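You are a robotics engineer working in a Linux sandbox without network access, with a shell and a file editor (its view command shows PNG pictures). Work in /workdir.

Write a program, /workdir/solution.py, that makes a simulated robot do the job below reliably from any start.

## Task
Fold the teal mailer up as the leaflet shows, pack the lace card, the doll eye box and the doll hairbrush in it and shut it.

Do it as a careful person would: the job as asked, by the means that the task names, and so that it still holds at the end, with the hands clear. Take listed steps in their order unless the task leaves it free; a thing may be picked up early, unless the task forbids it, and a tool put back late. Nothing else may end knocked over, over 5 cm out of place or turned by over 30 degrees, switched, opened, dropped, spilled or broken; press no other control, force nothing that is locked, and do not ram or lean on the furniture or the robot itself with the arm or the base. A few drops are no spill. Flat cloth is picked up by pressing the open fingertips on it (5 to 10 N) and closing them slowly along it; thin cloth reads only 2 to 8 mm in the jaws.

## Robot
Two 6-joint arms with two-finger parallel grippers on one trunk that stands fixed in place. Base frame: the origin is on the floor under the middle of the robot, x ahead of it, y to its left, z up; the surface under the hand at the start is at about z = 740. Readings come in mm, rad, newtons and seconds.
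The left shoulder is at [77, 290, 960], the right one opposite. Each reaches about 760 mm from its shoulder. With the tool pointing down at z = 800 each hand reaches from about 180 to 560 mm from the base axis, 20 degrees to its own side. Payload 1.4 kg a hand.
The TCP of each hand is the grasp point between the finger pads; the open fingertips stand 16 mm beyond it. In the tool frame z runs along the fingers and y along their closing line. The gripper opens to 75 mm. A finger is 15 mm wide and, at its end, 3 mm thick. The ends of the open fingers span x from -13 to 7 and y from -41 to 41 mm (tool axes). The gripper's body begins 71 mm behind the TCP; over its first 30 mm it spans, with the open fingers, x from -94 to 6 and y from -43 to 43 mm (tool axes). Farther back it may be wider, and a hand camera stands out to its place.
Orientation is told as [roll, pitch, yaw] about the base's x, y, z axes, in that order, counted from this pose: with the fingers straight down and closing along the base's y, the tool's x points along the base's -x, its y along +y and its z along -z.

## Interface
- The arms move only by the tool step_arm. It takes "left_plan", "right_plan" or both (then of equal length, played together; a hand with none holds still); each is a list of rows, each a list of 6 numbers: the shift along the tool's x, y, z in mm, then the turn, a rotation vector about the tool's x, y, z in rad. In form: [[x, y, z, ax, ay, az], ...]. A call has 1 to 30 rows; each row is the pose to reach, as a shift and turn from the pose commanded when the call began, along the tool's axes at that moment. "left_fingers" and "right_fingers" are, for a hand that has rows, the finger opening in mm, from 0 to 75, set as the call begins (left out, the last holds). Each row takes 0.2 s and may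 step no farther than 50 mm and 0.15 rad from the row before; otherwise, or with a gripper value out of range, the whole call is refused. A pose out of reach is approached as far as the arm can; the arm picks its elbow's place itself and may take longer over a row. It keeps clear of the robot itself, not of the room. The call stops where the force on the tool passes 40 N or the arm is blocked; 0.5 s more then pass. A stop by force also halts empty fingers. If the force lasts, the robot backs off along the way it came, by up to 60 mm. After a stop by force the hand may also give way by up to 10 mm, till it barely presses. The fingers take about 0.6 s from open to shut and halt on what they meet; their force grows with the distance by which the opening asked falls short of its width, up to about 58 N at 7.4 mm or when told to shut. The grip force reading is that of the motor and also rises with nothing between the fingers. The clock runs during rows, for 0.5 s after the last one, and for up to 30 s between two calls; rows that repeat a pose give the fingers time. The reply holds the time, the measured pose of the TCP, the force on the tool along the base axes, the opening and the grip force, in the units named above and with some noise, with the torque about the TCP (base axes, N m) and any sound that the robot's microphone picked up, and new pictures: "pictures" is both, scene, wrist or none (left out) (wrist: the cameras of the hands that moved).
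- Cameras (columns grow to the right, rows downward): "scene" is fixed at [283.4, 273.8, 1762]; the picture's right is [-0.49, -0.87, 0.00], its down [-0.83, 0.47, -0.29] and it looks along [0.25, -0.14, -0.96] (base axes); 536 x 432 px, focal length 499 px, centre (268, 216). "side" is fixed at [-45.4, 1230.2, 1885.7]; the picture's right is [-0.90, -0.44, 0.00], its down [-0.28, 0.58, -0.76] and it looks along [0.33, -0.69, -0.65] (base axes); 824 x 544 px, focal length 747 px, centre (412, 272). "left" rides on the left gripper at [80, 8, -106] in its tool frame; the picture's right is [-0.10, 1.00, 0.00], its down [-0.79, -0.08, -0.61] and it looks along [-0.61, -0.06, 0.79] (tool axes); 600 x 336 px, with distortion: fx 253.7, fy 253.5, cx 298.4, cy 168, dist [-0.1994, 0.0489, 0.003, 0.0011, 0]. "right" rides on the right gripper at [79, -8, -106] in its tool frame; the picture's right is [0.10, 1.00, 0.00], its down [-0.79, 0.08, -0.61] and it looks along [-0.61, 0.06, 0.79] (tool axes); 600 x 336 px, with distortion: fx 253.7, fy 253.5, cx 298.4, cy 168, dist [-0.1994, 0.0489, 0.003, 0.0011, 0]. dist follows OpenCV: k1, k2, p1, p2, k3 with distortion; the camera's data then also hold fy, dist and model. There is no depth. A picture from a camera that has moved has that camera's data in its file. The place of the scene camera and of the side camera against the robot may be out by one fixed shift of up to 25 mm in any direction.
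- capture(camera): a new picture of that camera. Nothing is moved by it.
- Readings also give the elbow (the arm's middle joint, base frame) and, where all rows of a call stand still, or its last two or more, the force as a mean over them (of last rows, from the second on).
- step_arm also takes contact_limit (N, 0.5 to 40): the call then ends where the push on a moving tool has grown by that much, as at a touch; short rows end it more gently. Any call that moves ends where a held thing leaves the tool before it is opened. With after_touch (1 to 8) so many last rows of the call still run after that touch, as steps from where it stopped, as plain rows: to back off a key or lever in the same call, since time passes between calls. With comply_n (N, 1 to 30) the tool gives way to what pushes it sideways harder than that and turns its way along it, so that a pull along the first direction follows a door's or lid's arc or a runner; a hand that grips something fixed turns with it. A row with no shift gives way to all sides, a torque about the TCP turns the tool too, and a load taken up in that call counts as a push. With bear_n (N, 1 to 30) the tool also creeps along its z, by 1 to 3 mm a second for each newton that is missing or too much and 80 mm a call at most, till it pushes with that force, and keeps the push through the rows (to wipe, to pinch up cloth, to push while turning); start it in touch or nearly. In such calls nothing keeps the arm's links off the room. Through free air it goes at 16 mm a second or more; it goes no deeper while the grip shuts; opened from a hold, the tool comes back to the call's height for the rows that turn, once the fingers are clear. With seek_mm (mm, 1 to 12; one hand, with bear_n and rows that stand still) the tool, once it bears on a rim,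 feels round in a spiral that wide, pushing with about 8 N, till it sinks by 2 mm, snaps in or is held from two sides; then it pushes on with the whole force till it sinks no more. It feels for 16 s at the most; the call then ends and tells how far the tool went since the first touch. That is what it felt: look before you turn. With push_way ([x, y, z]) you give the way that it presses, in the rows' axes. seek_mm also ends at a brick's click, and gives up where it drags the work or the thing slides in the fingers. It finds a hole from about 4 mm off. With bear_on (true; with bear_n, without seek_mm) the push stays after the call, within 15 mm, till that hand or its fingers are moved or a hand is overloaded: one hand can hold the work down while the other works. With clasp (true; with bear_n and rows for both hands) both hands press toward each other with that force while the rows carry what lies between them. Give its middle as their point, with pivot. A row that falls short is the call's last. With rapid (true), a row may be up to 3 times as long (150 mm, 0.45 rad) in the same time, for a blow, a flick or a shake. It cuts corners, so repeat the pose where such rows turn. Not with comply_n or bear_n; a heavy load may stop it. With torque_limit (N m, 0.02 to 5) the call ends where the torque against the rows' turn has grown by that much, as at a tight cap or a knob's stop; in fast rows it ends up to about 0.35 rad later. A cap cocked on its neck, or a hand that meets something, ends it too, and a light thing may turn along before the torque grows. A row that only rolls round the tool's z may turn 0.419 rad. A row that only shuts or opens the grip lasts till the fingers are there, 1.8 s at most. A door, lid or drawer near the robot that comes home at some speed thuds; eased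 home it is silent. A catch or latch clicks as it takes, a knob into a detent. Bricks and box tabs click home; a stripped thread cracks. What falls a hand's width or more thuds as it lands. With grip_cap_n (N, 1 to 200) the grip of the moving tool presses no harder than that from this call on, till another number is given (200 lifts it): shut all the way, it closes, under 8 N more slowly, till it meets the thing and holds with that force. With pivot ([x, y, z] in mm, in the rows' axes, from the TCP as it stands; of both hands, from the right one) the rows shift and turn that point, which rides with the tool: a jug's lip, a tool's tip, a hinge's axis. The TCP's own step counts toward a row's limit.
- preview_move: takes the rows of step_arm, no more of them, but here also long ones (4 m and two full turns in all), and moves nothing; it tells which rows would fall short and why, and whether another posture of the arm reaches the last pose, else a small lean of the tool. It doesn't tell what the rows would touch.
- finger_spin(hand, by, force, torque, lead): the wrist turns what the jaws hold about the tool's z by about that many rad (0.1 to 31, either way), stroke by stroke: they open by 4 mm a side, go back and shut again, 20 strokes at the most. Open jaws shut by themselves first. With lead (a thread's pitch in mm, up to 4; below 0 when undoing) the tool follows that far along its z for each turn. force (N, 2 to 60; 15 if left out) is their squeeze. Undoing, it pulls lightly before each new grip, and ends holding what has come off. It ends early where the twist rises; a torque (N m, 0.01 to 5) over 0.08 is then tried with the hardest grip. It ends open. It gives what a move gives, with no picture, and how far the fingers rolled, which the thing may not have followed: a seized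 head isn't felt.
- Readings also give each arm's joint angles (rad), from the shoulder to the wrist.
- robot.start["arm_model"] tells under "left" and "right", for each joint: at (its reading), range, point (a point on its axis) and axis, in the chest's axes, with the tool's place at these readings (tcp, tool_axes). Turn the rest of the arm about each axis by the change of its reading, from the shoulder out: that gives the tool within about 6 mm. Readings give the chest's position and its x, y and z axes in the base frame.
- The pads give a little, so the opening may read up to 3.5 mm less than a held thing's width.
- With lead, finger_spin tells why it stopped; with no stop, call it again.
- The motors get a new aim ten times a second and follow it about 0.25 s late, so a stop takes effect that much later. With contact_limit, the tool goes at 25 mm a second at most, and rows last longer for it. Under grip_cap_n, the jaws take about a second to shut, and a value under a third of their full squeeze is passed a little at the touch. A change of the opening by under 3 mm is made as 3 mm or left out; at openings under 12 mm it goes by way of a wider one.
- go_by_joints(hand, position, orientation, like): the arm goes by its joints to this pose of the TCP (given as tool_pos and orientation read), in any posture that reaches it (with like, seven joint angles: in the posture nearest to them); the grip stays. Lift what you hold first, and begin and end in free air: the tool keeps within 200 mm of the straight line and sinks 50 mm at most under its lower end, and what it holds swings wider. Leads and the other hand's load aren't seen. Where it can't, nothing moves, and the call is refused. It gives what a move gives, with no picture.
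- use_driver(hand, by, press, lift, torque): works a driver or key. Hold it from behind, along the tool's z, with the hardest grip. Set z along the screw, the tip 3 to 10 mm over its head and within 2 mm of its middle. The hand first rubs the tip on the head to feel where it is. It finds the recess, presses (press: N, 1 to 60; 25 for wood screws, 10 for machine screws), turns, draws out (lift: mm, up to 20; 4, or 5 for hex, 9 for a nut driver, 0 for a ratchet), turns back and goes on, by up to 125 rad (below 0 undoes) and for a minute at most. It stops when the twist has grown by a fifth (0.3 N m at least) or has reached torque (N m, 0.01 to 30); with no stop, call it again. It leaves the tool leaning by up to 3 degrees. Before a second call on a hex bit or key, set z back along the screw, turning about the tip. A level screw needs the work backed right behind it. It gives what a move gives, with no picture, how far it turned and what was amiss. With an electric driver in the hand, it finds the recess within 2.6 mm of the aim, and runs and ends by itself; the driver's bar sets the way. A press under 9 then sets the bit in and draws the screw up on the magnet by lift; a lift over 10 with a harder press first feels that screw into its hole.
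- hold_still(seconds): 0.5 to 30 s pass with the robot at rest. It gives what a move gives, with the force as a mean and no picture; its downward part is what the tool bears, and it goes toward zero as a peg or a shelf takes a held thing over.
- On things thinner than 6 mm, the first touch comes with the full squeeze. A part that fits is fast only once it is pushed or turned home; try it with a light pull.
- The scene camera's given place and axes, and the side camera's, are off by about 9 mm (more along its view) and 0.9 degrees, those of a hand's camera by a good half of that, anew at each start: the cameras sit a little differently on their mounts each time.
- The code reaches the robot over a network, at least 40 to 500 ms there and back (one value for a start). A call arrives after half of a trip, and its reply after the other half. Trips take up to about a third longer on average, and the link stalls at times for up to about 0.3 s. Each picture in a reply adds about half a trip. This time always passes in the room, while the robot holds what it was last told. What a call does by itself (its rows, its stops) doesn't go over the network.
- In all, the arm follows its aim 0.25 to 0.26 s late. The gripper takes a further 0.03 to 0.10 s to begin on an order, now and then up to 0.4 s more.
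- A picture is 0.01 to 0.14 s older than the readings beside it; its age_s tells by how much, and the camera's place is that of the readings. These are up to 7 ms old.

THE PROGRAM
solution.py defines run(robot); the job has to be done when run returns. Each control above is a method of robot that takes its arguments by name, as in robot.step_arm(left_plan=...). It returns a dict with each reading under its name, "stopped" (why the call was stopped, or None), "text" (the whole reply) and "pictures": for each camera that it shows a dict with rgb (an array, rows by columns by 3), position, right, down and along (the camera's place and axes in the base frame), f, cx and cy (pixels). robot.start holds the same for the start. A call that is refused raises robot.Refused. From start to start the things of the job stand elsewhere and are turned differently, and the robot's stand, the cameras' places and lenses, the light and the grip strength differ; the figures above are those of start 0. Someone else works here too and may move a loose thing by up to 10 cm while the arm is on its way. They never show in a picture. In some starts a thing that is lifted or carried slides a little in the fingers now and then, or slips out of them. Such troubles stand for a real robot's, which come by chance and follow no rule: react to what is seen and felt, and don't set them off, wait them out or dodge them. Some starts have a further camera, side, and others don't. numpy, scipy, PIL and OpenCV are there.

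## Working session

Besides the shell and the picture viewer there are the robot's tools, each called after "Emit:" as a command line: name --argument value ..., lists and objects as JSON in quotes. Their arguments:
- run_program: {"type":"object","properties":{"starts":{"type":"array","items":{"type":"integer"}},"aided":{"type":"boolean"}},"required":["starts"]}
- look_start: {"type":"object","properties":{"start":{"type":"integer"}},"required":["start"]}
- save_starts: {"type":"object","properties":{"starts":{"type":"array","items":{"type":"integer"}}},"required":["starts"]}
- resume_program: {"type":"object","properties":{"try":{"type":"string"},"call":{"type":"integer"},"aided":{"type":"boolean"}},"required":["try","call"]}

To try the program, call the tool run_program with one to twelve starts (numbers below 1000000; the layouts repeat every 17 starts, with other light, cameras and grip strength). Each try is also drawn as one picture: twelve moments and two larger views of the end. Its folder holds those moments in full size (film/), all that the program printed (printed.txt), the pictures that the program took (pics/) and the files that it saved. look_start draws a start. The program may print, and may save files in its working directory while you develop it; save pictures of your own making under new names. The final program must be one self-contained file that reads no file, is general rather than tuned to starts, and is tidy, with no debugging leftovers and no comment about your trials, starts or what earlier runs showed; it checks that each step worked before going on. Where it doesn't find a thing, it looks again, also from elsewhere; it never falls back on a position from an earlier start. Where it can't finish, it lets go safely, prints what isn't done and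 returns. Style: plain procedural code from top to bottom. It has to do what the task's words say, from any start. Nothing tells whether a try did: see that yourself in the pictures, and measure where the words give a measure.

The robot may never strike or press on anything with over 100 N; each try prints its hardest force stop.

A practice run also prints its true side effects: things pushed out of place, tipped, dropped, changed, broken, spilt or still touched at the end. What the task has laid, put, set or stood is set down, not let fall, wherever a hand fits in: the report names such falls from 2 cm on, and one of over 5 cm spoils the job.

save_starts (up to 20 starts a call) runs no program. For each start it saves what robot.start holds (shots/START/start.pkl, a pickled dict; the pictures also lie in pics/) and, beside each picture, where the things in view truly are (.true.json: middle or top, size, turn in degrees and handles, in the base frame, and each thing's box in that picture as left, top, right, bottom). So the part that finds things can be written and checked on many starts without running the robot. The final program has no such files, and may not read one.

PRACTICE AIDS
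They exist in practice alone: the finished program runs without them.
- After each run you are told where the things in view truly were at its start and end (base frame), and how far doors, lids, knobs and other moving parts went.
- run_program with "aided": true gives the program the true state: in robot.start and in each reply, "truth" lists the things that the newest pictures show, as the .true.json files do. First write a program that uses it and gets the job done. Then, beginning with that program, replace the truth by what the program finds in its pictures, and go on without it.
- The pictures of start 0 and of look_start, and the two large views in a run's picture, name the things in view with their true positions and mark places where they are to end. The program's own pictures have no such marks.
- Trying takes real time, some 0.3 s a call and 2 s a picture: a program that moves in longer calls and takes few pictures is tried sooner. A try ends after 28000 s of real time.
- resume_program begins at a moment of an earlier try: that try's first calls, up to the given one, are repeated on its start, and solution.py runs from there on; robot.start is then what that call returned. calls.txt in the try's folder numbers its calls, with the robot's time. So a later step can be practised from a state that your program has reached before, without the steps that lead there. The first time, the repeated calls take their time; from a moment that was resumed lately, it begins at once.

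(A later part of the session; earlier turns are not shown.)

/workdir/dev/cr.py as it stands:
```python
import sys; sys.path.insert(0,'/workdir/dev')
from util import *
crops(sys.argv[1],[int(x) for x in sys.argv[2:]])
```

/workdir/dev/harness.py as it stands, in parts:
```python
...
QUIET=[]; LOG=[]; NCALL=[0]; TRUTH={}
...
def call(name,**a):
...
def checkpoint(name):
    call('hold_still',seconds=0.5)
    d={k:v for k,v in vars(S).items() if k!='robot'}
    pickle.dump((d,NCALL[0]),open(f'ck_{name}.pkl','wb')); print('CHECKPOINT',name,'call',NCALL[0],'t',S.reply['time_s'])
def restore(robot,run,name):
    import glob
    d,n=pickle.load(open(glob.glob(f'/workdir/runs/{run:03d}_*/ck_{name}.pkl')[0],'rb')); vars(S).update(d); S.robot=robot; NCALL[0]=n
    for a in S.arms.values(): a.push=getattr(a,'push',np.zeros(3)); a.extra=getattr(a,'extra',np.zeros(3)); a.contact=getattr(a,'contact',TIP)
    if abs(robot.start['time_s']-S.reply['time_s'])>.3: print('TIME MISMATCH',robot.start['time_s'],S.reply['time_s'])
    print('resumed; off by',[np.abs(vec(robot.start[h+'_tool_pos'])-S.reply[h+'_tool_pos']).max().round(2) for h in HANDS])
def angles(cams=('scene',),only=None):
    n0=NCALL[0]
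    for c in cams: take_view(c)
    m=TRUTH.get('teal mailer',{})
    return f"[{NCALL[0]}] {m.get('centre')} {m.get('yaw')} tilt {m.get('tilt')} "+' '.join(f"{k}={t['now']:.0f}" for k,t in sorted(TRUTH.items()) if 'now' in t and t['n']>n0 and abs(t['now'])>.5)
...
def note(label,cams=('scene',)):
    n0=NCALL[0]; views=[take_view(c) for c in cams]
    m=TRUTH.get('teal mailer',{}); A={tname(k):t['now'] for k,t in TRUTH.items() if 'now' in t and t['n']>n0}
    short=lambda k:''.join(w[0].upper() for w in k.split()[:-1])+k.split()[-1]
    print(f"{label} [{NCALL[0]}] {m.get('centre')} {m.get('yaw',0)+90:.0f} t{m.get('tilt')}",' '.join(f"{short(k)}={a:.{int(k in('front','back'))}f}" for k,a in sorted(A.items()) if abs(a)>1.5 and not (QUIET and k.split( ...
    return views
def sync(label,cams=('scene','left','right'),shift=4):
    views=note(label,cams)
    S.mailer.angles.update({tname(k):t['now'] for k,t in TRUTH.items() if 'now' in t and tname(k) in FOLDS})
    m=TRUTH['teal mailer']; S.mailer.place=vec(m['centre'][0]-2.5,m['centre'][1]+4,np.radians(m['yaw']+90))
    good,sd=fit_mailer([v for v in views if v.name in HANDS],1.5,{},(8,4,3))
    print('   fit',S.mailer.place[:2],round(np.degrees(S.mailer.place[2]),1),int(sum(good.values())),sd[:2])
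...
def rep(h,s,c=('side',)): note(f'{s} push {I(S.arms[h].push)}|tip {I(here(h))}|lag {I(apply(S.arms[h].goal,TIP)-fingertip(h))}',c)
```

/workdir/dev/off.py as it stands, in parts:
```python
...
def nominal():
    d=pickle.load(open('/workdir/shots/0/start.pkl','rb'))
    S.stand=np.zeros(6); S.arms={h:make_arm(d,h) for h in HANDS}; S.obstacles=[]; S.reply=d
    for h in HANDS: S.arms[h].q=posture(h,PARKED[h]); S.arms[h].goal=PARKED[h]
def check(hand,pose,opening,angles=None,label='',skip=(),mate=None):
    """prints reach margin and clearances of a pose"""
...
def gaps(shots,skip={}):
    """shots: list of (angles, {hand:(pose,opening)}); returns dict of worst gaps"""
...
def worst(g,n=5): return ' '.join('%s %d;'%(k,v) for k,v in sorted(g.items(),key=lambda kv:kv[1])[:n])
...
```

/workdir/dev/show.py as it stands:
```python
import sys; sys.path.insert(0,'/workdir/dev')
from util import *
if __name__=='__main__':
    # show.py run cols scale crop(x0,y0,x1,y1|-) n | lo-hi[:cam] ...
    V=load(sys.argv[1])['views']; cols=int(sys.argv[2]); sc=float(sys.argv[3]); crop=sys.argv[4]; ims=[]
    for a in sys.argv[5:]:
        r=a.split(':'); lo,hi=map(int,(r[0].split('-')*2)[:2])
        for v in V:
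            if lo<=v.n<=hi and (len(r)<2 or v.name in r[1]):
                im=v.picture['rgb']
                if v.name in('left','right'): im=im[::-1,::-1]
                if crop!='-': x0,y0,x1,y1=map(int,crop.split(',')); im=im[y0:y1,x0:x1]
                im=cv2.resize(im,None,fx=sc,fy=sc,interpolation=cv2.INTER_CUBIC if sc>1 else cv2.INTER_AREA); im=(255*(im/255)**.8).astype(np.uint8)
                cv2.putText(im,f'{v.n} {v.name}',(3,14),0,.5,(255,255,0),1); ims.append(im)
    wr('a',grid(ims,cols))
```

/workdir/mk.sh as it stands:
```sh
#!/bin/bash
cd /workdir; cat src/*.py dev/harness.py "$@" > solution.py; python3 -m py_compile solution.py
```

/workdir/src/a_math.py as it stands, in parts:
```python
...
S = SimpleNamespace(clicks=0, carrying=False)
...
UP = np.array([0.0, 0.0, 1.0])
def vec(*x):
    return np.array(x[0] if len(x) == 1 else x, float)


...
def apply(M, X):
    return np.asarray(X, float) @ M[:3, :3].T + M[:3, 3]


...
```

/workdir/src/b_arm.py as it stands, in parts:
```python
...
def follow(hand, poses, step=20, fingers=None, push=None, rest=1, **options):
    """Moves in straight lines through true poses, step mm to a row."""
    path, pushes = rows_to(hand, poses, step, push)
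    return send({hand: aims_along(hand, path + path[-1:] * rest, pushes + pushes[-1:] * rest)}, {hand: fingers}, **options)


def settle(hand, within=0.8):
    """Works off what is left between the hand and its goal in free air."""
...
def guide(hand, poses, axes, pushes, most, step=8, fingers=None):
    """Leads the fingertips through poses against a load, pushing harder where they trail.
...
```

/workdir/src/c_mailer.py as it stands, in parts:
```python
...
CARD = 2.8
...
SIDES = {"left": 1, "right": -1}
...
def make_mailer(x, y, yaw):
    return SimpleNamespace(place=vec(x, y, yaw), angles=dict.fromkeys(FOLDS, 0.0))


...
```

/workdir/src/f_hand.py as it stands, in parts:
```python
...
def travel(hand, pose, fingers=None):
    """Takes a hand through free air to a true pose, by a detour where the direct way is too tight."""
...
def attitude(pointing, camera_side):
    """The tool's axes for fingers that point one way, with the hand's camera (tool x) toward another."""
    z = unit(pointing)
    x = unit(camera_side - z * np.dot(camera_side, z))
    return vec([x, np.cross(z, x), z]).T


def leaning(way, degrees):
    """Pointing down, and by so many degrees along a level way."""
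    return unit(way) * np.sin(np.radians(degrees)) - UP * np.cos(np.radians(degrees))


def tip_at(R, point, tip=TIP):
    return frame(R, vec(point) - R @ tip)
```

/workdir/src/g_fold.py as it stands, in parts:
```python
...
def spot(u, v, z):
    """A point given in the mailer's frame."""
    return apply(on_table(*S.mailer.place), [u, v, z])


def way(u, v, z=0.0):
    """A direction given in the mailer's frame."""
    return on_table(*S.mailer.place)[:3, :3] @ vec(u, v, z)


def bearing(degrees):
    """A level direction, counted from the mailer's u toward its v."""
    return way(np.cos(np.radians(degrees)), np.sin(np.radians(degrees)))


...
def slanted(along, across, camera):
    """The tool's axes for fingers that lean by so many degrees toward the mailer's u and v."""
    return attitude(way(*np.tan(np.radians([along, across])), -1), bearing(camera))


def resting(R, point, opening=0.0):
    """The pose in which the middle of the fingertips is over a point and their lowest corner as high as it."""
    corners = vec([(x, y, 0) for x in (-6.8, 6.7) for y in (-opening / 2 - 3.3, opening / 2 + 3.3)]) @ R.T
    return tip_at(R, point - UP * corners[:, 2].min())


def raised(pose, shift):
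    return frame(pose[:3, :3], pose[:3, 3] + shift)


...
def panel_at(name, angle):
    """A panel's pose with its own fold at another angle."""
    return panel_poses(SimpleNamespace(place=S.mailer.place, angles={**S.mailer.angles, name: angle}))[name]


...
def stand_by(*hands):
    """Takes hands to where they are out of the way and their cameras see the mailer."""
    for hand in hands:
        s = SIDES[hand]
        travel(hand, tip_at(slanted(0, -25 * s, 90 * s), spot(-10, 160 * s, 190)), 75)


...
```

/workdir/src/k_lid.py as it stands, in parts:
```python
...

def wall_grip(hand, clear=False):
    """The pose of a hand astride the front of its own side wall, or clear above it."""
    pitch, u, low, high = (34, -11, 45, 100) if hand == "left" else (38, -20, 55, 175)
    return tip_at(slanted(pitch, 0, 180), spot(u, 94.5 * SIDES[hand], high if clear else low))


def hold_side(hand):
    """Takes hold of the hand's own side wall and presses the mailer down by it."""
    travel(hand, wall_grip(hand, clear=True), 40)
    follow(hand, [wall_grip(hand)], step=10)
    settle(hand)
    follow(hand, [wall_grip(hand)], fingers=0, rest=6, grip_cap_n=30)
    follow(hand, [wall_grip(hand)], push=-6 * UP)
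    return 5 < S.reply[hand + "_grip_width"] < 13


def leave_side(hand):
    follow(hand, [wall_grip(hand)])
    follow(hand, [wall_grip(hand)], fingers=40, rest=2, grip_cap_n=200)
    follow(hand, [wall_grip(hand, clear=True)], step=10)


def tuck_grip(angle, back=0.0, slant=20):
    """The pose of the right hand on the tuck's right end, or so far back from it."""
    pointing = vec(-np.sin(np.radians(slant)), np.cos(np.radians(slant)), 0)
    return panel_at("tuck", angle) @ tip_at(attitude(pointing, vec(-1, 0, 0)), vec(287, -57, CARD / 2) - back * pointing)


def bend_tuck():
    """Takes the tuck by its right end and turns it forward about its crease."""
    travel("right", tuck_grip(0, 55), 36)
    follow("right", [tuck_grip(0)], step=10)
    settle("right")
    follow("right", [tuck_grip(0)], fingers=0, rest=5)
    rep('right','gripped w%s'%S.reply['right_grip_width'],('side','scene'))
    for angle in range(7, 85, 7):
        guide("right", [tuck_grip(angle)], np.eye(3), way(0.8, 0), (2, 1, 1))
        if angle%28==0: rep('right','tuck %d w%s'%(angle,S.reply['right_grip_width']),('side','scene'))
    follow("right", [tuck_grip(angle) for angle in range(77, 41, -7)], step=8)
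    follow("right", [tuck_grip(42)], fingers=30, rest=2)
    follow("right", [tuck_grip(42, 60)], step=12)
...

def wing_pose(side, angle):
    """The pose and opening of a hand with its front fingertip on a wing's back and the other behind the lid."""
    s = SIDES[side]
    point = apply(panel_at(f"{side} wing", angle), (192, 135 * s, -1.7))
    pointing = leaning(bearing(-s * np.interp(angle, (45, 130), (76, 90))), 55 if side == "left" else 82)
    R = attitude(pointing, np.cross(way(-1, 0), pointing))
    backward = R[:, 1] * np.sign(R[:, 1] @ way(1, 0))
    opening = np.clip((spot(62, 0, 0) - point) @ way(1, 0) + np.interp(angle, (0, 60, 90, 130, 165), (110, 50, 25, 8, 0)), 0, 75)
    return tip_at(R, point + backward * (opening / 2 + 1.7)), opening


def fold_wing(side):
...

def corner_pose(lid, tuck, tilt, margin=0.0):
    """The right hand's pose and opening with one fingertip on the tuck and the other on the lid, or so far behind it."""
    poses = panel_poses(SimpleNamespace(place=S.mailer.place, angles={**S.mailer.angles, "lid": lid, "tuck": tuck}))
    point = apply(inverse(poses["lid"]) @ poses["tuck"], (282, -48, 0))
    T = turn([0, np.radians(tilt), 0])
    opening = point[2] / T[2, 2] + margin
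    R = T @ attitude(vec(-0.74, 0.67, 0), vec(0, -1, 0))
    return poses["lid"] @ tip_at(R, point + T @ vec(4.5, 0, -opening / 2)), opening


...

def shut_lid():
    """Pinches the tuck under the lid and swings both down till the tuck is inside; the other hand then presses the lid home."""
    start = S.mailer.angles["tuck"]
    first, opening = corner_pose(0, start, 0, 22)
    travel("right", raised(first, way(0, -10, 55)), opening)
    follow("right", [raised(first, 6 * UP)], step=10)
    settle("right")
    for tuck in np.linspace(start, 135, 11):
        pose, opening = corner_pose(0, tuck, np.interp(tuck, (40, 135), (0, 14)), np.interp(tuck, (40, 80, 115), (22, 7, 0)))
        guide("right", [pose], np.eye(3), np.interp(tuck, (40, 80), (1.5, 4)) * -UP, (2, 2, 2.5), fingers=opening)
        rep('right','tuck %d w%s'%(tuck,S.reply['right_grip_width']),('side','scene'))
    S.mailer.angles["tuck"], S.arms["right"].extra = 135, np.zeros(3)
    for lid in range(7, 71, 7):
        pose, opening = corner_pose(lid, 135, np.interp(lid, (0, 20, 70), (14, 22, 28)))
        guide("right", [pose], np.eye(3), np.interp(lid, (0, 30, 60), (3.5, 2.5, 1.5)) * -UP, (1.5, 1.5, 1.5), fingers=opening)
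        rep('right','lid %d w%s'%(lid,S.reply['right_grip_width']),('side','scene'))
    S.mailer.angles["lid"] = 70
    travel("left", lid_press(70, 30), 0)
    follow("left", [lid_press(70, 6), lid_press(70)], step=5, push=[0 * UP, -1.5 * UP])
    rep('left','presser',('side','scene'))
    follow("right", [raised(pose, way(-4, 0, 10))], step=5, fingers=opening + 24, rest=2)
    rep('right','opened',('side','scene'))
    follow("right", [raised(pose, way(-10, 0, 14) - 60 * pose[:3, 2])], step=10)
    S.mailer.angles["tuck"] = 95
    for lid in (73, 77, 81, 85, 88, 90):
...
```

Emit:
resume_program --try "052_start5" --call 700 --aided true

```text
start 5: the program ran to its end; ended at 1087 s after 115 calls; force stops 0; side effects: mailer right dust is still touched; picture: runs/053_start5/film.png
truly, at the start (base frame, mm): teal mailer middle [386.0, 19.0, 741.0], turned -92.0 degrees; lace card middle [515.0, -240.0, 748.0], turned 31.0 degrees; teal mailer inside top [390.0, 19.0, 743.0], turned -92.0 degrees; doll eye box middle [673.0, -175.0, 748.0], turned -64.0 degrees; doll hairbrush middle [595.0, -211.0, 748.0], turned -94.0 degrees; teal mailer front wall middle [288.0, 23.0, 741.0], turned to 0.0 degrees (shut 90.0, open 0.0); teal mailer left front ear middle [293.0, 145.0, 741.0], turned to -0.0 degrees (shut 90.0, open 0.0); teal mailer right front ear middle [285.0, -100.0, 741.0], turned to -0.0 degrees (shut 90.0, open 0.0); teal mailer left outer wall middle [391.0, 154.0, 741.0], turned to 0.0 degrees (shut 90.0, open 0.0); teal mailer right outer wall middle [381.0, -116.0, 741.0], turned to -0.0 degrees (shut 90.0, open 0.0); teal mailer left wall top middle [392.0, 194.0, 741.0], turned to 0.0 degrees (shut 90.0, open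 0.0); pinned hair strip middle [335.0, -358.0, 756.0], turned 180.0 degrees; teal mailer back wall middle [484.0, 15.0, 741.0], turned to -0.0 degrees (shut 90.0, open 0.0); pinned hair strip middle [335.0, -646.0, 756.0], turned 0.0 degrees; teal mailer right wall top middle [379.0, -156.0, 741.0], turned to 0.0 degrees (shut 90.0, open 0.0); teal mailer left inner wall middle [393.0, 233.0, 741.0], turned to 0.0 degrees (shut 90.0, open 0.0)
truly, at the end (base frame, mm): teal mailer middle [228.0, 133.0, 736.0], turned -102.0 degrees; lace card middle [515.0, -240.0, 748.0], turned 31.0 degrees; teal mailer inside top [232.0, 132.0, 738.0], turned -102.0 degrees; doll eye box middle [673.0, -175.0, 748.0], turned -64.0 degrees; doll hairbrush middle [595.0, -211.0, 748.0], turned -94.0 degrees; teal mailer left lid wing middle [235.0, 213.0, 868.0], turned to 90.6 degrees (shut 90.0, open 0.0); teal mailer left wall top middle [230.0, 226.0, 813.0], turned to 76.7 degrees (shut 90.0, open 0.0); teal mailer lid middle [241.0, 123.0, 875.0], turned to 11.1 degrees (shut 90.0, open 0.0); teal mailer left outer wall middle [240.0, 229.0, 777.0], turned to 89.8 degrees (shut 90.0, open 0.0); teal mailer left inner wall middle [238.0, 222.0, 778.0], turned to 102.6 degrees (shut 90.0, open 0.0); teal mailer tuck flap middle [185.0, 131.0, 943.0], turned to 38.7 degrees (shut 90.0, open 0.0); teal mailer back wall middle [277.0, 120.0, 786.0], turned to 90.6 degrees (shut 90.0, open 0.0); teal mailer right lid wing middle [199.0, 44.0, 859.0], turned to 90.7 degrees (shut 90.0, open 0.0); teal mailer right wall top middle [190.0, 40.0, 801.0], turned to 90.7 degrees (shut 90.0, open 0.0); teal mailer right outer wall middle [198.0, 37.0, 766.0], turned to 89.6 degrees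 (shut 90.0, open 0.0); teal mailer right inner wall middle [200.0, 44.0, 767.0], turned to 88.7 degrees (shut 90.0, open 0.0)
truly, parts that move: teal mailer front wall turns from 90 (shut) to 0 (open) degrees: 0 at the start, 0 to 89.9 on the way, 89.9 at the end; teal mailer left front ear turns from 90 (shut) to 0 (open) degrees: -0 at the start, -0 to 89.6 on the way, 89.6 at the end; teal mailer right front ear turns from 90 (shut) to 0 (open) degrees: -0 at the start, -0 to 90 on the way, 89.6 at the end; teal mailer left outer wall turns from 90 (shut) to 0 (open) degrees: 0 at the start, 0 to 89.8 on the way, 89.8 at the end; teal mailer right outer wall turns from 90 (shut) to 0 (open) degrees: -0 at the start, -0 to 90.3 on the way, 89.6 at the end; teal mailer left wall top turns from 90 (shut) to 0 (open) degrees: 0 at the start, 0 to 77.4 on the way, 76.7 at the end; teal mailer back wall turns from 90 (shut) to 0 (open) degrees: -0 at the start, -0 to 91.1 on the way, 90.6 at the end; teal mailer right wall top turns from 90 (shut) to 0 (open) degrees: 0 at the start, 0 to 92.4 on the way, 90.7 at the end
uck=40 F [1 0 0] [5 2 0]
lid 35 w23.2 push 1 1 -2|tip -1 -49 145|lag -1 1 5 [761] [318.0, 106.0, 741.0] -21 t0 Lwing=91 lid=3 Rwing=88 tuck=40 F [2 1 0] [5 3 0]
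lid 42 w26.1 push 0 1 -1|tip -6 -46 145|lag -4 -3 -4 [764] [309.0, 109.0, 742.0] -24 t0 Lwing=91 lid=5 Rwing=88 tuck=40 F [2 1 0] [7 4 1]
lid 49 w25.9 push 0 1 -1|tip -11 -42 144|lag -6 -7 -11 [767] [306.0, 111.0, 741.0] -25 t0 Lwing=91 lid=10 Rwing=88 tuck=40 F [1 0 0] [4 4 3]
lid 56 w25.9 push -0 0 -1|tip -18 -40 137|lag -6 -8 -15 [770] [304.0, 111.0, 742.0] -25 t0 Lwing=91 lid=18 Rwing=88 tuck=40 F [1 1 0] [4 3 3]
lid 63 w26.1 push -0 0 -2|tip -33 -50 102|lag 5 2 9 [773] [276.0, 125.0, 747.0] -32 t13 Lwing=91 lid=11 Rwing=88 tuck=39 F [ 0  0 -1] [0 0 3]
lid 70 w25.9 push -0 -0 -1|tip -37 -54 89|lag 5 6 11 [776] [276.0, 125.0, 748.0] -31 t13 Lwing=91 lid=16 Rwing=88 F [2 0 0] [1 0 4]
presser push -0 -0 -2|tip -41 36 106|lag 7 -2 7 [780] [271.0, 128.0, 747.0] -28 t14 Lwing=91 lid=13 Rwing=88 F [0 1 1] [0 0 3]
opened push 0 0 0|tip -38 -48 108|lag 2 0 2 [783] [256.0, 128.0, 743.0] -30 t15 Lwing=91 lid=12 Rwing=88 tuck=39 F [-1  1  2] [ 0 -1 -1]
press 73 push 0 0 -2|tip -44 39 101|lag 9 -5 8 [787] [256.0, 128.0, 743.0] -30 t15 Lwing=91 lid=12 Rwing=88 tuck=39 F [ 3 -1 -1] [ 2  1 -1]
press 77 push 0 -0 -1|tip -40 35 99|lag 3 -1 3 [790] [256.0, 128.0, 743.0] -30 t15 Lwing=91 lid=12 Rwing=88 tuck=39 F [ 3 -2  0] [ 2  2 -1]
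press 81 push 0 -0 -1|tip -40 36 89|lag 1 -2 6 [793] [256.0, 128.0, 743.0] -30 t15 Lwing=91 lid=12 Rwing=88 tuck=39 F [1 1 3] [ 1  2 -2]
press 85 push 0 -0 0|tip -38 35 87|lag -1 -1 0 [796] [256.0, 128.0, 743.0] -30 t15 Lwing=91 lid=12 Rwing=88 tuck=39 F [ 4  0 -1] [ 2  2 -2]
press 88 push 0 -0 0|tip -43 34 79|lag 3 0 3 [799] [255.0, 129.0, 743.0] -30 t15 Lwing=91 lid=12 Rwing=88 tuck=39 F [0 1 2] [ 3  2 -2]
press 90 push 0 0 1|tip -40 34 76|lag 0 0 2 [802] [255.0, 129.0, 743.0] -30 t15 Lwing=91 lid=12 Rwing=88 F [-1 -2  1] [ 2  2 -1]
borne push -0 -0 -10|tip -68 52 55|lag 28 -18 22 [805] [236.0, 132.0, 738.0] -18 t14 Lwing=91 lid=11 Rwing=90 F [-2  0  0] [2 2 0]
shut [811] [228.0, 133.0, 736.0] -12 t15 back=90.7 LFear=90 Linner=103 Louter=90 Ltop=77 Lwing=91 lid=11 Rinner=89 Router=90 Rtop=91 Rwing=91 tuck=39 F [-2 -1 -1] [-3 -2 -1]
   fit [221.  136.6] -12.0 36 [0.8 0.8]
later [814] [228.0, 133.0, 736.0] -12 t15 back=90.6 Linner=103 Louter=90 Ltop=77 Lwing=91 lid=11 Rinner=89 Router=90 Rtop=91 Rwing=91 tuck=39 F [-4 -1 -1] [-3 -1 -1]
CHECKPOINT shut call 815 t 1086.8
real 71 cpu 2
```

```bash
cd /workdir && head -22 runs/053_start5/printed.txt; python3 dev/cr.py 53 713 714 722 723 734 735
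```

```text
resumed; off by [np.float64(0.2), np.float64(0.2)]
left [707] [384.0, 92.0, 741.0] 1 t0 Lwing=91 Rwing=88 tuck=40 F [2 0 1] [-3 -2 -2]
   fit [380.5  95.4] 1.2 244 [0.5 0.5]
CHECKPOINT wings call 708 t 1014.8
tuck 39 w41.0 push 0 0 -2|tip 62 -49 216|lag 3 1 4 [716] [384.0, 92.0, 741.0] 1 t0 Lwing=91 lid=2 Rwing=88 tuck=45 F [2 1 0] [6 3 3]
tuck 49 w41.0 push 0 0 -2|tip 61 -50 212|lag 0 2 5 [719] [384.0, 92.0, 741.0] 1 t0 Lwing=91 lid=4 Rwing=88 tuck=46 F [2 1 1] [6 3 2]
tuck 58 w41.0 push 0 0 -2|tip 59 -50 210|lag -1 2 2 [722] [384.0, 92.0, 741.0] 1 t0 Lwing=91 lid=5 Rwing=88 tuck=45 F [2 0 2] [0 0 2]
tuck 68 w41.0 push 0 0 -2|tip 55 -49 202|lag -0 1 6 [725] [376.0, 93.0, 741.0] -2 t0 Lwing=91 lid=5 Rwing=88 tuck=44 F [ 2 -1  0] [-5 -3  0]
tuck 77 w37.0 push -0 0 -2|tip 53 -50 198|lag -0 2 5 [728] [374.0, 92.0, 741.0] -3 t0 Lwing=91 lid=5 Rwing=88 tuck=42 F [2 0 0] [-3 -1  0]
tuck 87 w37.0 push -0 0 -2|tip 48 -49 194|lag 3 1 4 [731] [370.0, 92.0, 741.0] -4 t0 Lwing=91 lid=6 Rwing=88 tuck=41 F [1 1 0] [-5 -3  0]
tuck 96 w33.9 push -0 0 -2|tip 49 -49 194|lag 1 1 -1 [734] [370.0, 92.0, 741.0] -4 t0 Lwing=91 lid=5 Rwing=88 tuck=41 F [2 0 1] [-6 -3  0]
tuck 106 w31.0 push 0 0 -2|tip 49 -49 193|lag 1 1 -5 [737] [370.0, 92.0, 741.0] -4 t0 Lwing=91 lid=4 Rwing=88 tuck=41 F [2 0 0] [-6 -4  2]
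tuck 115 w28.2 push 0 1 -2|tip 49 -49 193|lag 1 1 -10 [740] [370.0, 92.0, 741.0] -4 t0 Lwing=91 lid=4 Rwing=88 tuck=41 F [1 1 1] [-6 -4  4]
tuck 125 w28.2 push 0 1 -4|tip 49 -49 192|lag 2 1 -13 [743] [370.0, 93.0, 741.0] -4 t0 Lwing=91 lid=4 Rwing=88 tuck=41 F [2 0 0] [-7 -6  7]
tuck 135 w23.5 push 1 2 -5|tip 51 -49 192|lag 1 1 -17 [746] [370.0, 93.0, 742.0] -4 t0 Lwing=91 lid=2 Rwing=88 tuck=41 F [1 1 0] [-7 -6  9]
lid 7 w23.4 push 0 0 -3|tip 38 -48 192|lag 3 0 -20 [749] [370.0, 93.0, 741.0] -4 t0 Lwing=91 lid=8 Rwing=88 tuck=41 F [1 0 0] [ 5  0 10]
lid 14 w23.4 push 1 1 -5|tip 29 -47 192|lag 0 -1 -24 [752] [370.0, 93.0, 741.0] -4 t0 Lwing=91 lid=12 Rwing=88 tuck=41 F [1 1 0] [ 4 -1 11]
lid 21 w23.2 push 1 2 -4|tip 18 -50 162|lag 0 2 1 [755] [336.0, 102.0, 741.0] -14 t0 Lwing=91 Rwing=88 tuck=40 F [1 0 0] [ 1 -1  1]
lid 28 w23.2 push 1 2 -4|tip 6 -54 141|lag 2 6 16 [758] [327.0, 103.0, 741.0] -17 t0 Lwing=91 lid=3 Rwing=88 tuck=40 F [1 0 0] [5 2 0]
lid 35 w23.2 push 1 1 -2|tip -1 -49 145|lag -1 1 5 [761] [318.0, 106.0, 741.0] -21 t0 Lwing=91 lid=3 Rwing=88 tuck=40 F [2 1 0] [5 3 0]
lid 42 w26.1 push 0 1 -1|tip -6 -46 145|lag -4 -3 -4 [764] [309.0, 109.0, 742.0] -24 t0 Lwing=91 lid=5 Rwing=88 tuck=40 F [2 1 0] [7 4 1]
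lid 49 w25.9 push 0 1 -1|tip -11 -42 144|lag -6 -7 -11 [767] [306.0, 111.0, 741.0] -25 t0 Lwing=91 lid=10 Rwing=88 tuck=40 F [1 0 0] [4 4 3]
```

View /workdir/tmp/a.png

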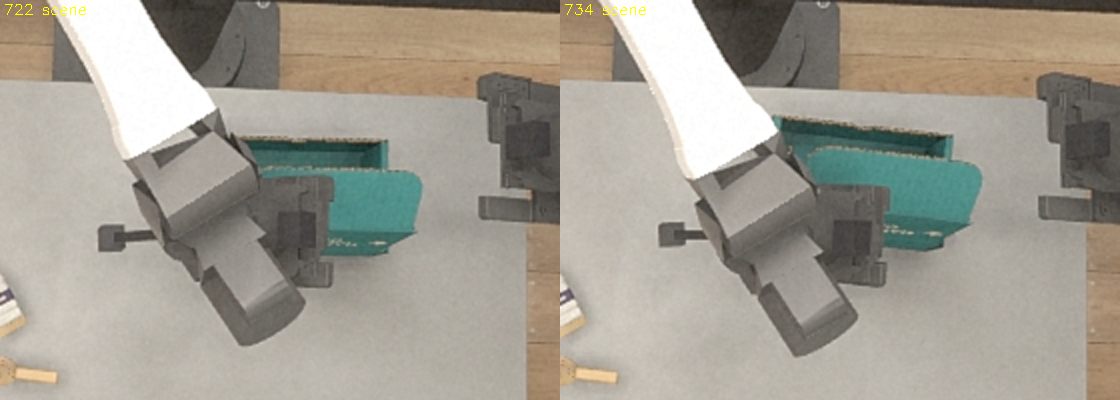

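```bash
cd /workdir; python3 - <<'E'
s=open('src/k_lid.py').read()
a=s.index('def corner_pose')
s=s[:a]+'''def tuck_press(angle):
    """The pose of the right hand lying nearly level across the tuck's free edge, or with its tip on the tuck's face."""
    M = panel_at("tuck", angle)
    edge, face = apply(M, (318.8, -12, 0)), apply(M, (297, -12, 0))
    point = face + way(np.interp(angle, (40, 85), (-4, 0)), 0)
    point[2] = max(face[2], edge[2] - 4)
    return resting(attitude(leaning(bearing(48), 82), -UP), point)


def flatten_tuck():
    start = S.mailer.angles["tuck"]
    travel("right", raised(tuck_press(start), 28 * UP), 0)
    follow("right", [raised(tuck_press(start), 5 * UP)], step=8)
    for angle in np.linspace(start, 130, 12)[1:]:
        guide("right", [tuck_press(angle)], np.eye(3), way(np.interp(angle, (80, 130), (0.3, 1.2)), 0, -2.2), (1, 1, 2.5))
        rep('right','tuck %d'%angle,('side','scene'))
    follow("right", [tuck_press(angle) for angle in range(120, 50, -10)] + [raised(tuck_press(60), 25 * UP)], step=10)
    S.mailer.angles["tuck"] = 68


'''+s[a:]
s=s.replace('np.linspace(start, 135, 11)','np.linspace(start, 135, 9)').replace('np.interp(tuck, (40, 135), (0, 14))','np.interp(tuck, (70, 135), (0, 14))').replace('np.interp(tuck, (40, 80, 115), (22, 7, 0))','np.interp(tuck, (60, 90, 115), (14, 7, 0))').replace('np.interp(tuck, (40, 80), (1.5, 4))','np.interp(tuck - start, (0, 25), (1.5, 4))').replace('corner_pose(0, start, 0, 22)','corner_pose(0, start, 0, 14)')
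open('src/k_lid.py','w').write(s)
E
cat > tmp/d26.py <<'E'
exec(open('/workdir/dev/off.py').read())
nominal(); S.mailer=make_mailer(385,96,0)
A=S.mailer.angles; A.update(front=90,back=90)
for s in SIDES: A.update({f'{s} {k}':90 for k in('front ear','back ear','outer','top','inner','wing')})
check('right',raised(tuck_press(40),28*UP),0,{'tuck':40})
for t in (40,60,80,100,130):
    p=tuck_press(t); check('right',p,0,{'tuck':t},label=f't {t}')
    print(worst(gaps([({}, {'right':(p,0,-3*UP)})]),4))
E
python3 tmp/d26.py
cat > dev/e18.py <<'E'
def main(robot):
    restore(robot,53,'wings'); QUIET.extend('front back ear inner outer top'.split())
    flatten_tuck(); stand_by('right'); sync('flat'); checkpoint('flat')
    if S.mailer.angles['tuck']<55: return
    shut_lid(); stand_by('left','right'); QUIET.clear(); sync('shut'); call('hold_still',seconds=5); note('later',('scene','side')); checkpoint('shut')
E
./mk.sh dev/e18.py
```

```text
 q [ 47   8 125 -37  89   0] lim 49 table 182 plat 157 mate 314 tuck 27 right wing 45 ymin -137
t 40 q [ 47  12 128 -44  89   0] lim 44 table 154 plat 151 mate 314 tuck 3 right wing 46 ymin -137
right:tuck -2; right lim 44; right:right wing 46; right lim aim 50;
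t 60 q [ 48  13 131 -48  90   0] lim 39 table 137 plat 141 mate 308 tuck -1 right wing 53 ymin -137
right:tuck -2; right lim 39; right:lid 47; right lim aim 47;
t 80 q [ 48  16 134 -54  90   0] lim 34 table 116 plat 122 mate 305 tuck -1 right top 43 ymin -138
right:tuck -2; right lim 34; right:lid 42; right lim aim 43;
t 100 q [ 48  19 135 -58  90   0] lim 30 table 101 plat 110 mate 306 tuck 5 right top 28 ymin -138
right:tuck -1; right:right top 28; right:front 29; right:right outer 29;
t 130 q [ 47  25 134 -62  89   0] lim 25 table 80 plat 99 mate 313 front 6 right top 10 ymin -137
right:tuck -1; right:front 6; right:right top 10; right:right outer 10;
```

```bash
cd /workdir && sed -i 's/leaning(bearing(48), 82)/leaning(bearing(48), np.interp(angle, (85, 130), (82, 70)))/' src/k_lid.py && ./mk.sh dev/e18.py
```

```text
(no output)
```

Emit:
resume_program --try "053_start5" --call 708 --aided true

```text
start 5: the program ran to its end; ended at 1051 s after 42 calls; force stops 0; side effects: none; picture: runs/054_start5/film.png
truly, at the start (base frame, mm): teal mailer middle [386.0, 19.0, 741.0], turned -92.0 degrees; lace card middle [515.0, -240.0, 748.0], turned 31.0 degrees; teal mailer inside top [390.0, 19.0, 743.0], turned -92.0 degrees; doll eye box middle [673.0, -175.0, 748.0], turned -64.0 degrees; doll hairbrush middle [595.0, -211.0, 748.0], turned -94.0 degrees; teal mailer front wall middle [288.0, 23.0, 741.0], turned to 0.0 degrees (shut 90.0, open 0.0); teal mailer left front ear middle [293.0, 145.0, 741.0], turned to -0.0 degrees (shut 90.0, open 0.0); teal mailer right front ear middle [285.0, -100.0, 741.0], turned to -0.0 degrees (shut 90.0, open 0.0); teal mailer left outer wall middle [391.0, 154.0, 741.0], turned to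 0.0 degrees (shut 90.0, open 0.0); teal mailer right outer wall middle [381.0, -116.0, 741.0], turned to -0.0 degrees (shut 90.0, open 0.0); teal mailer left wall top middle [392.0, 194.0, 741.0], turned to 0.0 degrees (shut 90.0, open 0.0); pinned hair strip middle [335.0, -358.0, 756.0], turned 180.0 degrees; teal mailer back wall middle [484.0, 15.0, 741.0], turned to -0.0 degrees (shut 90.0, open 0.0); pinned hair strip middle [335.0, -646.0, 756.0], turned 0.0 degrees; teal mailer right wall top middle [379.0, -156.0, 741.0], turned to 0.0 degrees (shut 90.0, open 0.0); teal mailer left inner wall middle [393.0, 233.0, 741.0], turned to 0.0 degrees (shut 90.0, open 0.0)
truly, at the end (base frame, mm): teal mailer middle [377.0, 92.0, 741.0], turned -88.0 degrees; lace card middle [515.0, -240.0, 748.0], turned 31.0 degrees; teal mailer inside top [381.0, 92.0, 743.0], turned -88.0 degrees; doll eye box middle [673.0, -175.0, 748.0], turned -64.0 degrees; doll hairbrush middle [595.0, -211.0, 748.0], turned -94.0 degrees; teal mailer left lid wing middle [404.0, 180.0, 873.0], turned to 90.9 degrees (shut 90.0, open 0.0); teal mailer right lid wing middle [411.0, 6.0, 873.0], turned to 88.0 degrees (shut 90.0, open 0.0); teal mailer left wall top middle [373.0, 187.0, 815.0], turned to 76.5 degrees (shut 90.0, open 0.0); teal mailer right wall top middle [381.0, -3.0, 814.0], turned to 90.7 degrees (shut 90.0, open 0.0); teal mailer tuck flap middle [408.0, 93.0, 956.0], turned to 45.5 degrees (shut 90.0, open 0.0); teal mailer left outer wall middle [373.0, 191.0, 778.0], turned to 89.8 degrees (shut 90.0, open 0.0); teal mailer right outer wall middle [382.0, -6.0, 778.0], turned to 89.6 degrees (shut 90.0, open 0.0); teal mailer left inner wall middle [374.0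, 184.0, 780.0], turned to 102.7 degrees (shut 90.0, open 0.0); teal mailer right inner wall middle [381.0, 1.0, 778.0], turned to 88.7 degrees (shut 90.0, open 0.0); teal mailer right front ear middle [348.0, -4.0, 777.0], turned to 89.6 degrees (shut 90.0, open 0.0); teal mailer left front ear middle [340.0, 186.0, 777.0], turned to 89.6 degrees (shut 90.0, open 0.0)
truly, parts that move: teal mailer front wall turns from 90 (shut) to 0 (open) degrees: 0 at the start, 0 to 89.9 on the way, 89.9 at the end; teal mailer left front ear turns from 90 (shut) to 0 (open) degrees: -0 at the start, -0 to 89.6 on the way, 89.6 at the end; teal mailer right front ear turns from 90 (shut) to 0 (open) degrees: -0 at the start, -0 to 89.6 on the way, 89.6 at the end; teal mailer left outer wall turns from 90 (shut) to 0 (open) degrees: 0 at the start, 0 to 89.8 on the way, 89.8 at the end; teal mailer right outer wall turns from 90 (shut) to 0 (open) degrees: -0 at the start, -0 to 89.9 on the way, 89.6 at the end; teal mailer left wall top turns from 90 (shut) to 0 (open) degrees: 0 at the start, 0 to 77 on the way, 76.5 at the end; teal mailer back wall turns from 90 (shut) to 0 (open) degrees: -0 at the start, -0 to 91 on the way, 91 at the end; teal mailer right wall top turns from 90 (shut) to 0 (open) degrees: 0 at the start, 0 to 92.2 on the way, 90.7 at the end
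resumed; off by [np.float64(0.1), np.float64(0.1)]
tuck 47 push 0 0 -2|tip 26 -13 233|lag 2 1 8 [713] [385.0, 93.0, 744.0] 1 t3 Lwing=91 Rwing=88 tuck=62 F [2 0 0] [0 0 4]
tuck 55 push 0 -0 -2|tip 24 -13 230|lag 0 1 4 [716] [385.0, 93.0, 745.0] 1 t3 Lwing=91 Rwing=88 tuck=66 F [2 1 1] [ 0 -1  4]
tuck 64 push 0 -0 -2|tip 22 -12 226|lag -0 0 0 [719] [385.0, 93.0, 745.0] 1 t3 Lwing=91 Rwing=88 tuck=70 F [1 1 0] [ 0 -1  4]
tuck 72 push 0 -0 -2|tip 20 -12 218|lag -0 -0 -1 [722] [385.0, 93.0, 746.0] 1 t4 Lwing=91 Rwing=88 tuck=77 F [2 1 0] [ 0 -1  5]
tuck 80 push 0 -0 -2|tip 19 -12 211|lag -0 -0 -2 [725] [385.0, 93.0, 747.0] 1 t5 Lwing=91 lid=2 Rwing=88 tuck=84 F [2 1 0] [ 0 -1  5]
tuck 88 push 0 -0 -2|tip 20 -12 205|lag -2 -1 -3 [728] [385.0, 93.0, 743.0] 1 t1 Lwing=91 lid=2 Rwing=88 tuck=85 F [2 0 0] [-3 -4  1]
tuck 97 push 0 -0 -2|tip 21 -11 204|lag -2 -1 -8 [731] [386.0, 94.0, 741.0] 1 t0 Lwing=91 lid=6 Rwing=88 tuck=78 F [ 1  0 -1] [ 0 -2  3]
tuck 105 push 0 -0 -2|tip 24 -9 202|lag -4 -3 -13 [734] [386.0, 95.0, 741.0] 1 t0 Lwing=91 lid=10 Rwing=88 tuck=68 F [1 1 0] [-4 -4  5]
tuck 113 push 0 -1 -3|tip 28 -9 203|lag -7 -3 -19 [737] [386.0, 95.0, 741.0] 1 t0 Lwing=91 lid=8 Rwing=88 tuck=69 F [2 2 1] [-4 -3  6]
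tuck 121 push 0 -1 -4|tip 33 -9 201|lag -9 -4 -24 [740] [386.0, 95.0, 742.0] 1 t0 Lwing=91 lid=6 Rwing=88 tuck=75 F [2 1 0] [-3 -2  6]
tuck 130 push 0 -1 -5|tip 38 -9 196|lag -10 -3 -24 [743] [386.0, 95.0, 741.0] 1 t0 Lwing=91 lid=11 Rwing=88 tuck=62 F [2 0 1] [-5 -2  9]
flat [749] [377.0, 92.0, 741.0] 2 t0 Lwing=91 lid=2 Rwing=88 tuck=46 F [ 1 -1  1] [4 2 0]
   fit [373.3  95.5] 2.3 249 [0.6 0.5]
CHECKPOINT flat call 750 t 1051.2
real 27 cpu 1
```

```bash
cd /workdir && python3 dev/show.py 54 3 2.2 300,170,540,390 712 724 727 730 733 742
```

```text
(no output)
```

View /workdir/tmp/a.png

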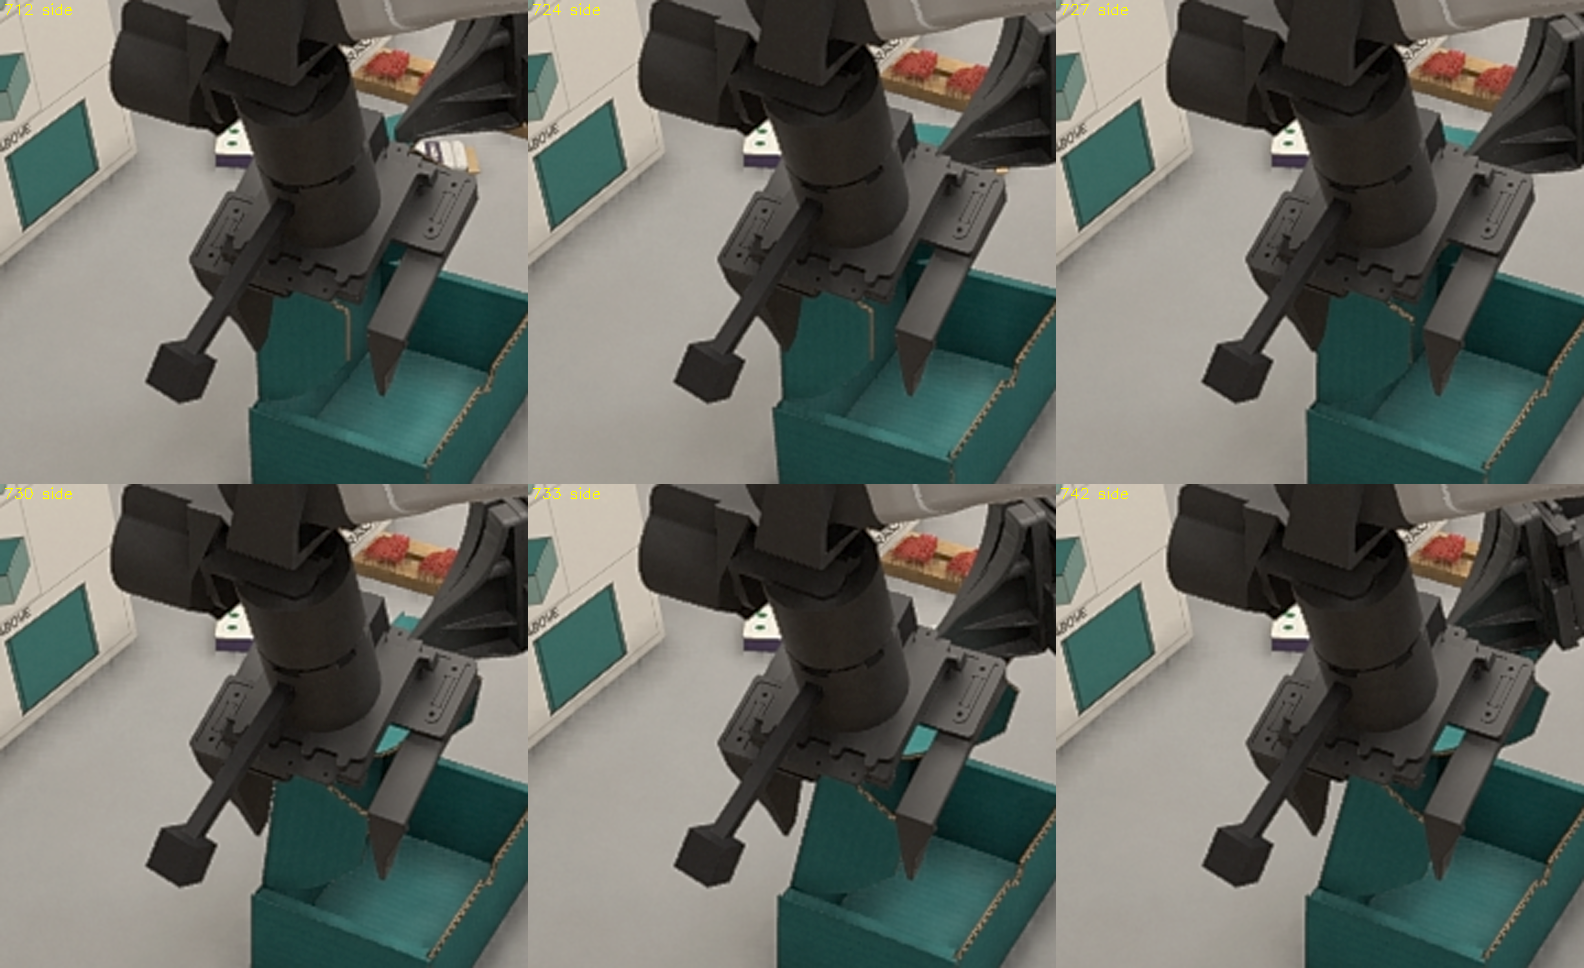

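```bash
cd /workdir; python3 - <<'E'
s=open('src/k_lid.py').read()
a=s.index('def wall_grip'); b=s.index('def wing_pose')
s=s[:a]+'''def wall_grip(hand, clear=False):
    """The pose of a hand astride its own side wall, or clear above it; once the wing is folded it keeps to the front."""
    pitch, u, low, high = (44, -19, 55, 165) if S.mailer.angles[f"{hand} wing"] > 45 else (32, -4, 42, 102)
    return tip_at(slanted(pitch, 0, 180), spot(u, 94.5 * SIDES[hand], high if clear else low))


def hold_side(hand, goal=None):
    """Takes hold of the hand's own side wall, slides the mailer to a place by it and presses it down."""
    travel(hand, wall_grip(hand, clear=True), 40)
    follow(hand, [wall_grip(hand)], step=10)
    settle(hand)
    follow(hand, [wall_grip(hand)], fingers=0, rest=6, grip_cap_n=40)
    if not 5 < S.reply[hand + "_grip_width"] < 13:
        return False
    if goal is not None:
        poses = []
        for S.mailer.place in np.linspace(S.mailer.place, goal, 6)[1:]:
            poses.append(wall_grip(hand))
        follow(hand, poses, step=8)
        settle(hand)
    follow(hand, [wall_grip(hand)], push=-5 * UP)
    return True


def leave_side(hand):
    follow(hand, [wall_grip(hand)])
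    follow(hand, [wall_grip(hand)], fingers=40, rest=2, grip_cap_n=200)
    follow(hand, [wall_grip(hand, clear=True)], step=10)


def tuck_grip(angle, opening=CARD, back=0.0):
    """The pose of the right hand with its outer pad on the tuck, or so far back from there; it turns along up to 78 degrees."""
    pointing = vec(-0.707, 0.707, 0)
    R = panel_at("tuck", min(angle, 78))[:3, :3] @ attitude(pointing, vec(-1, 0, 0))
    inward = panel_at("tuck", min(angle, 78))[:3, 2]
    return tip_at(R, apply(panel_at("tuck", angle), (285.5, -45, 0)) + inward * opening / 2 - back * R[:, 2], vec(3.5, 0, 16))


def bend_tuck():
    """Takes the tuck by its right corner and turns it forward; then one pad alone pushes it farther."""
    travel("right", raised(tuck_grip(0, back=70), 0 * UP), 36)
    follow("right", [tuck_grip(0)], step=10)
    settle("right")
    follow("right", [tuck_grip(0)], fingers=0, rest=5)
    rep('right','gripped w%s'%S.reply['right_grip_width'],('side','scene'))
    for angle in np.linspace(0, 78, 10)[1:]:
        guide("right", [tuck_grip(angle)], np.eye(3), way(1.2, 0), (2, 1, 1))
    rep('right','tuck %d w%s'%(angle,S.reply['right_grip_width']),('side','scene'))
    for angle in np.linspace(78, 138, 7)[1:]:
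        opening = 0.8 * (angle - 70)
        guide("right", [tuck_grip(angle, opening)], np.eye(3), way(1.4, 0, np.interp(angle, (78, 100), (-2, -4.5))), (1.5, 1, 2.5), fingers=opening)
        rep('right','tuck %d w%s'%(angle,S.reply['right_grip_width']),('side','scene'))
    follow("right", [tuck_grip(angle, opening) for angle in (125, 110, 95, 80)] + [raised(tuck_grip(72, opening), 14 * UP)], step=8)
    follow("right", [raised(tuck_grip(72, opening, 70), 22 * UP)], step=12)
    S.mailer.angles["tuck"] = 72


'''+s[b:]
a=s.index('def tuck_press'); b=s.index('def corner_pose')
s=s[:a]+s[b:]
a=s.index('def shut_lid'); b=s.index('    S.mailer.angles["lid"] = 70')
s=s[:a]+'''def pinch_tuck():
    """Presses the tuck down with one fingertip and pinches it against the lid."""
    start = S.mailer.angles["tuck"]
    first, opening = corner_pose(0, start, 0, 14)
    travel("right", raised(first, way(0, -10, 45)), opening)
    follow("right", [raised(first, 6 * UP)], step=10)
    settle("right")
    for tuck in np.linspace(start, 155, 10):
        pose, opening = corner_pose(0, tuck, np.interp(tuck, (70, 155), (0, 12)), np.interp(tuck, (60, 90, 115), (14, 7, 0)))
        guide("right", [pose], np.eye(3), way(0.6, 0, -np.interp(tuck - start, (0, 35), (1.2, 4.5))), (1.5, 1.5, 3), fingers=opening)
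        rep('right','tuck %d w%s'%(tuck,S.reply['right_grip_width']),('side','scene'))
    S.mailer.angles["tuck"], S.arms["right"].extra = 155, np.zeros(3)


def shut_lid():
    """Swings the pinched lid down till the tuck is inside; the other hand then presses it home."""
    for lid in range(7, 71, 7):
        pose, opening = corner_pose(lid, 155, np.interp(lid, (0, 70), (12, 20)))
        guide("right", [pose], np.eye(3), np.interp(lid, (0, 30, 60), (3.5, 2.5, 1.5)) * -UP, (1.5, 1.5, 1.5), fingers=opening)
        rep('right','lid %d w%s'%(lid,S.reply['right_grip_width']),('side','scene'))
    if TRUTH['lid']['now']<40: return
'''+s[b:]
open('src/k_lid.py','w').write(s)
E
cat > tmp/d26.py <<'E'
exec(open('/workdir/dev/off.py').read())
nominal(); S.mailer=make_mailer(395,100,0)
A=S.mailer.angles; A.update(front=90,back=90)
for s in SIDES: A.update({f'{s} {k}':90 for k in('front ear','back ear','outer','top','inner','wing')})
own=lambda h:[f'{h} {k}' for k in('front ear','back ear','outer','top','inner','wing')]
H=(wall_grip('left'),9,-5*UP)
def w(label,ang,hands,skip):
    g=gaps([(ang,hands)],skip); print(label,worst({k:v for k,v in g.items() if not any('left:'+o==k for o in own('left'))},5))
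w('clear',{'tuck':90},{'left':(wall_grip('left',True),40)},{})
for t,o,b in ((0,36,70),(0,3,0),(40,3,0),(78,3,0),(98,22,0),(118,38,0),(138,54,0),(72,54,70)):
    p=tuck_grip(t,o if t>70 else CARD,b); w(f'grip {t}',{'tuck':t},{'left':H,'right':(p,o,way(1.4,0,-4.5*(t>80)))},{'right':['tuck']})
p,o=corner_pose(0,72,0,14); w('pre',{'tuck':72},{'left':H,'right':(raised(p,way(0,-10,45)),o)},{})
for l,t,ti,m in ((0,72,0,14),(0,115,6,0),(0,155,12,0)):
    p,o=corner_pose(l,t,ti,m); w(f'pinch {t} o {o:.0f}',{'lid':l,'tuck':t},{'left':H,'right':(p,o,-4*UP)},{'right':['tuck','lid']})
for l,t,ti,m in ((35,155,16,0),(70,155,20,0)):
    p,o=corner_pose(l,t,ti,m); w(f'carry {l} o {o:.0f}',{'lid':l,'tuck':t},{'right':(p,o,-2*UP)},{'right':['tuck','lid']})
E
python3 tmp/d26.py
```

```text
clear left:tuck 17; left lim 37; left plat 42; left:lid 75; left:front 92;
grip 0 left:front 7; left plat aim 9; right lim 20; left lim 23; left lim aim 27;
grip 0 left:front 7; left plat aim 9; right:tuck 18; left lim 23; left lim aim 27;
grip 40 left:front 7; left plat aim 9; right:tuck 17; left lim 23; left lim aim 27;
grip 78 left:front 7; left plat aim 9; right:tuck 17; left:tuck 20; right lim 22;
grip 98 right:right wing 7; left:front 7; left plat aim 9; left:tuck 13; right lim 17;
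grip 118 right:right wing 6; left:front 7; left plat aim 9; right lim 13; left:tuck 13;
grip 138 right:right wing 7; left:front 7; right lim 9; left plat aim 9; right:lid 18;
grip 72 left:front 7; left plat aim 9; right lim 21; left lim 23; right lim aim 26;
pre left:front 7; left plat aim 9; left lim 23; right lim 24; left:tuck 26;
pinch 72 o 43 left:front 7; left plat aim 9; left lim 23; left:tuck 26; left lim aim 27;
pinch 115 o 28 left:front 7; left plat aim 9; left:tuck 12; right:right wing 14; left lim 23;
pinch 155 o 15 left:front 7; right:right wing 9; left plat aim 9; right:lid 21; right:tuck 22;
carry 35 o 16 right:right wing 11; right:tuck 20; right:lid 21; right lim 66; right lim aim 70;
carry 70 o 16 right:right wing 11; right:tuck 19; right:lid 19; right:front 29; right:right top 31;
```

```bash
cd /workdir && sed -i 's/min(angle, 78)/min(angle, 75)/g; s/up to 78 degrees/up to 75 degrees/; s/np.linspace(0, 78, 10)/np.linspace(0, 75, 10)/; s/np.linspace(78, 138, 7)/np.linspace(75, 138, 7)/; s/0.8 \* (angle - 70)/0.8 * (angle - 68)/; s/(78, 100), (-2, -4.5)/(75, 100), (-2, -4.5)/' src/k_lid.py
cat > dev/e18.py <<'E'
def main(robot):
    restore(robot,48,'sides'); QUIET.extend('front back ear inner outer top'.split())
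    print(hold_side('right',vec(395,100,0))); sync('shifted',('left','scene'))
    fold_wing('left'); stand_by('left'); leave_side('right'); stand_by('right'); sync('lwing'); 
    print(hold_side('left')); fold_wing('right'); stand_by('right'); sync('rwing',('right','scene')); checkpoint('rwing')
    bend_tuck(); stand_by('right'); sync('tuck',('right','scene','side')); checkpoint('tuck')
    if S.mailer.angles['tuck']<55: return
    pinch_tuck(); checkpoint('pinch')
    if TRUTH['tuck flap']['now']<120: return
    leave_side('left'); stand_by('left'); shut_lid(); stand_by('left','right'); QUIET.clear(); sync('shut'); call('hold_still',seconds=5); note('later',('scene','side')); checkpoint('shut')
E
./mk.sh dev/e18.py
```

```text
(no output)
```

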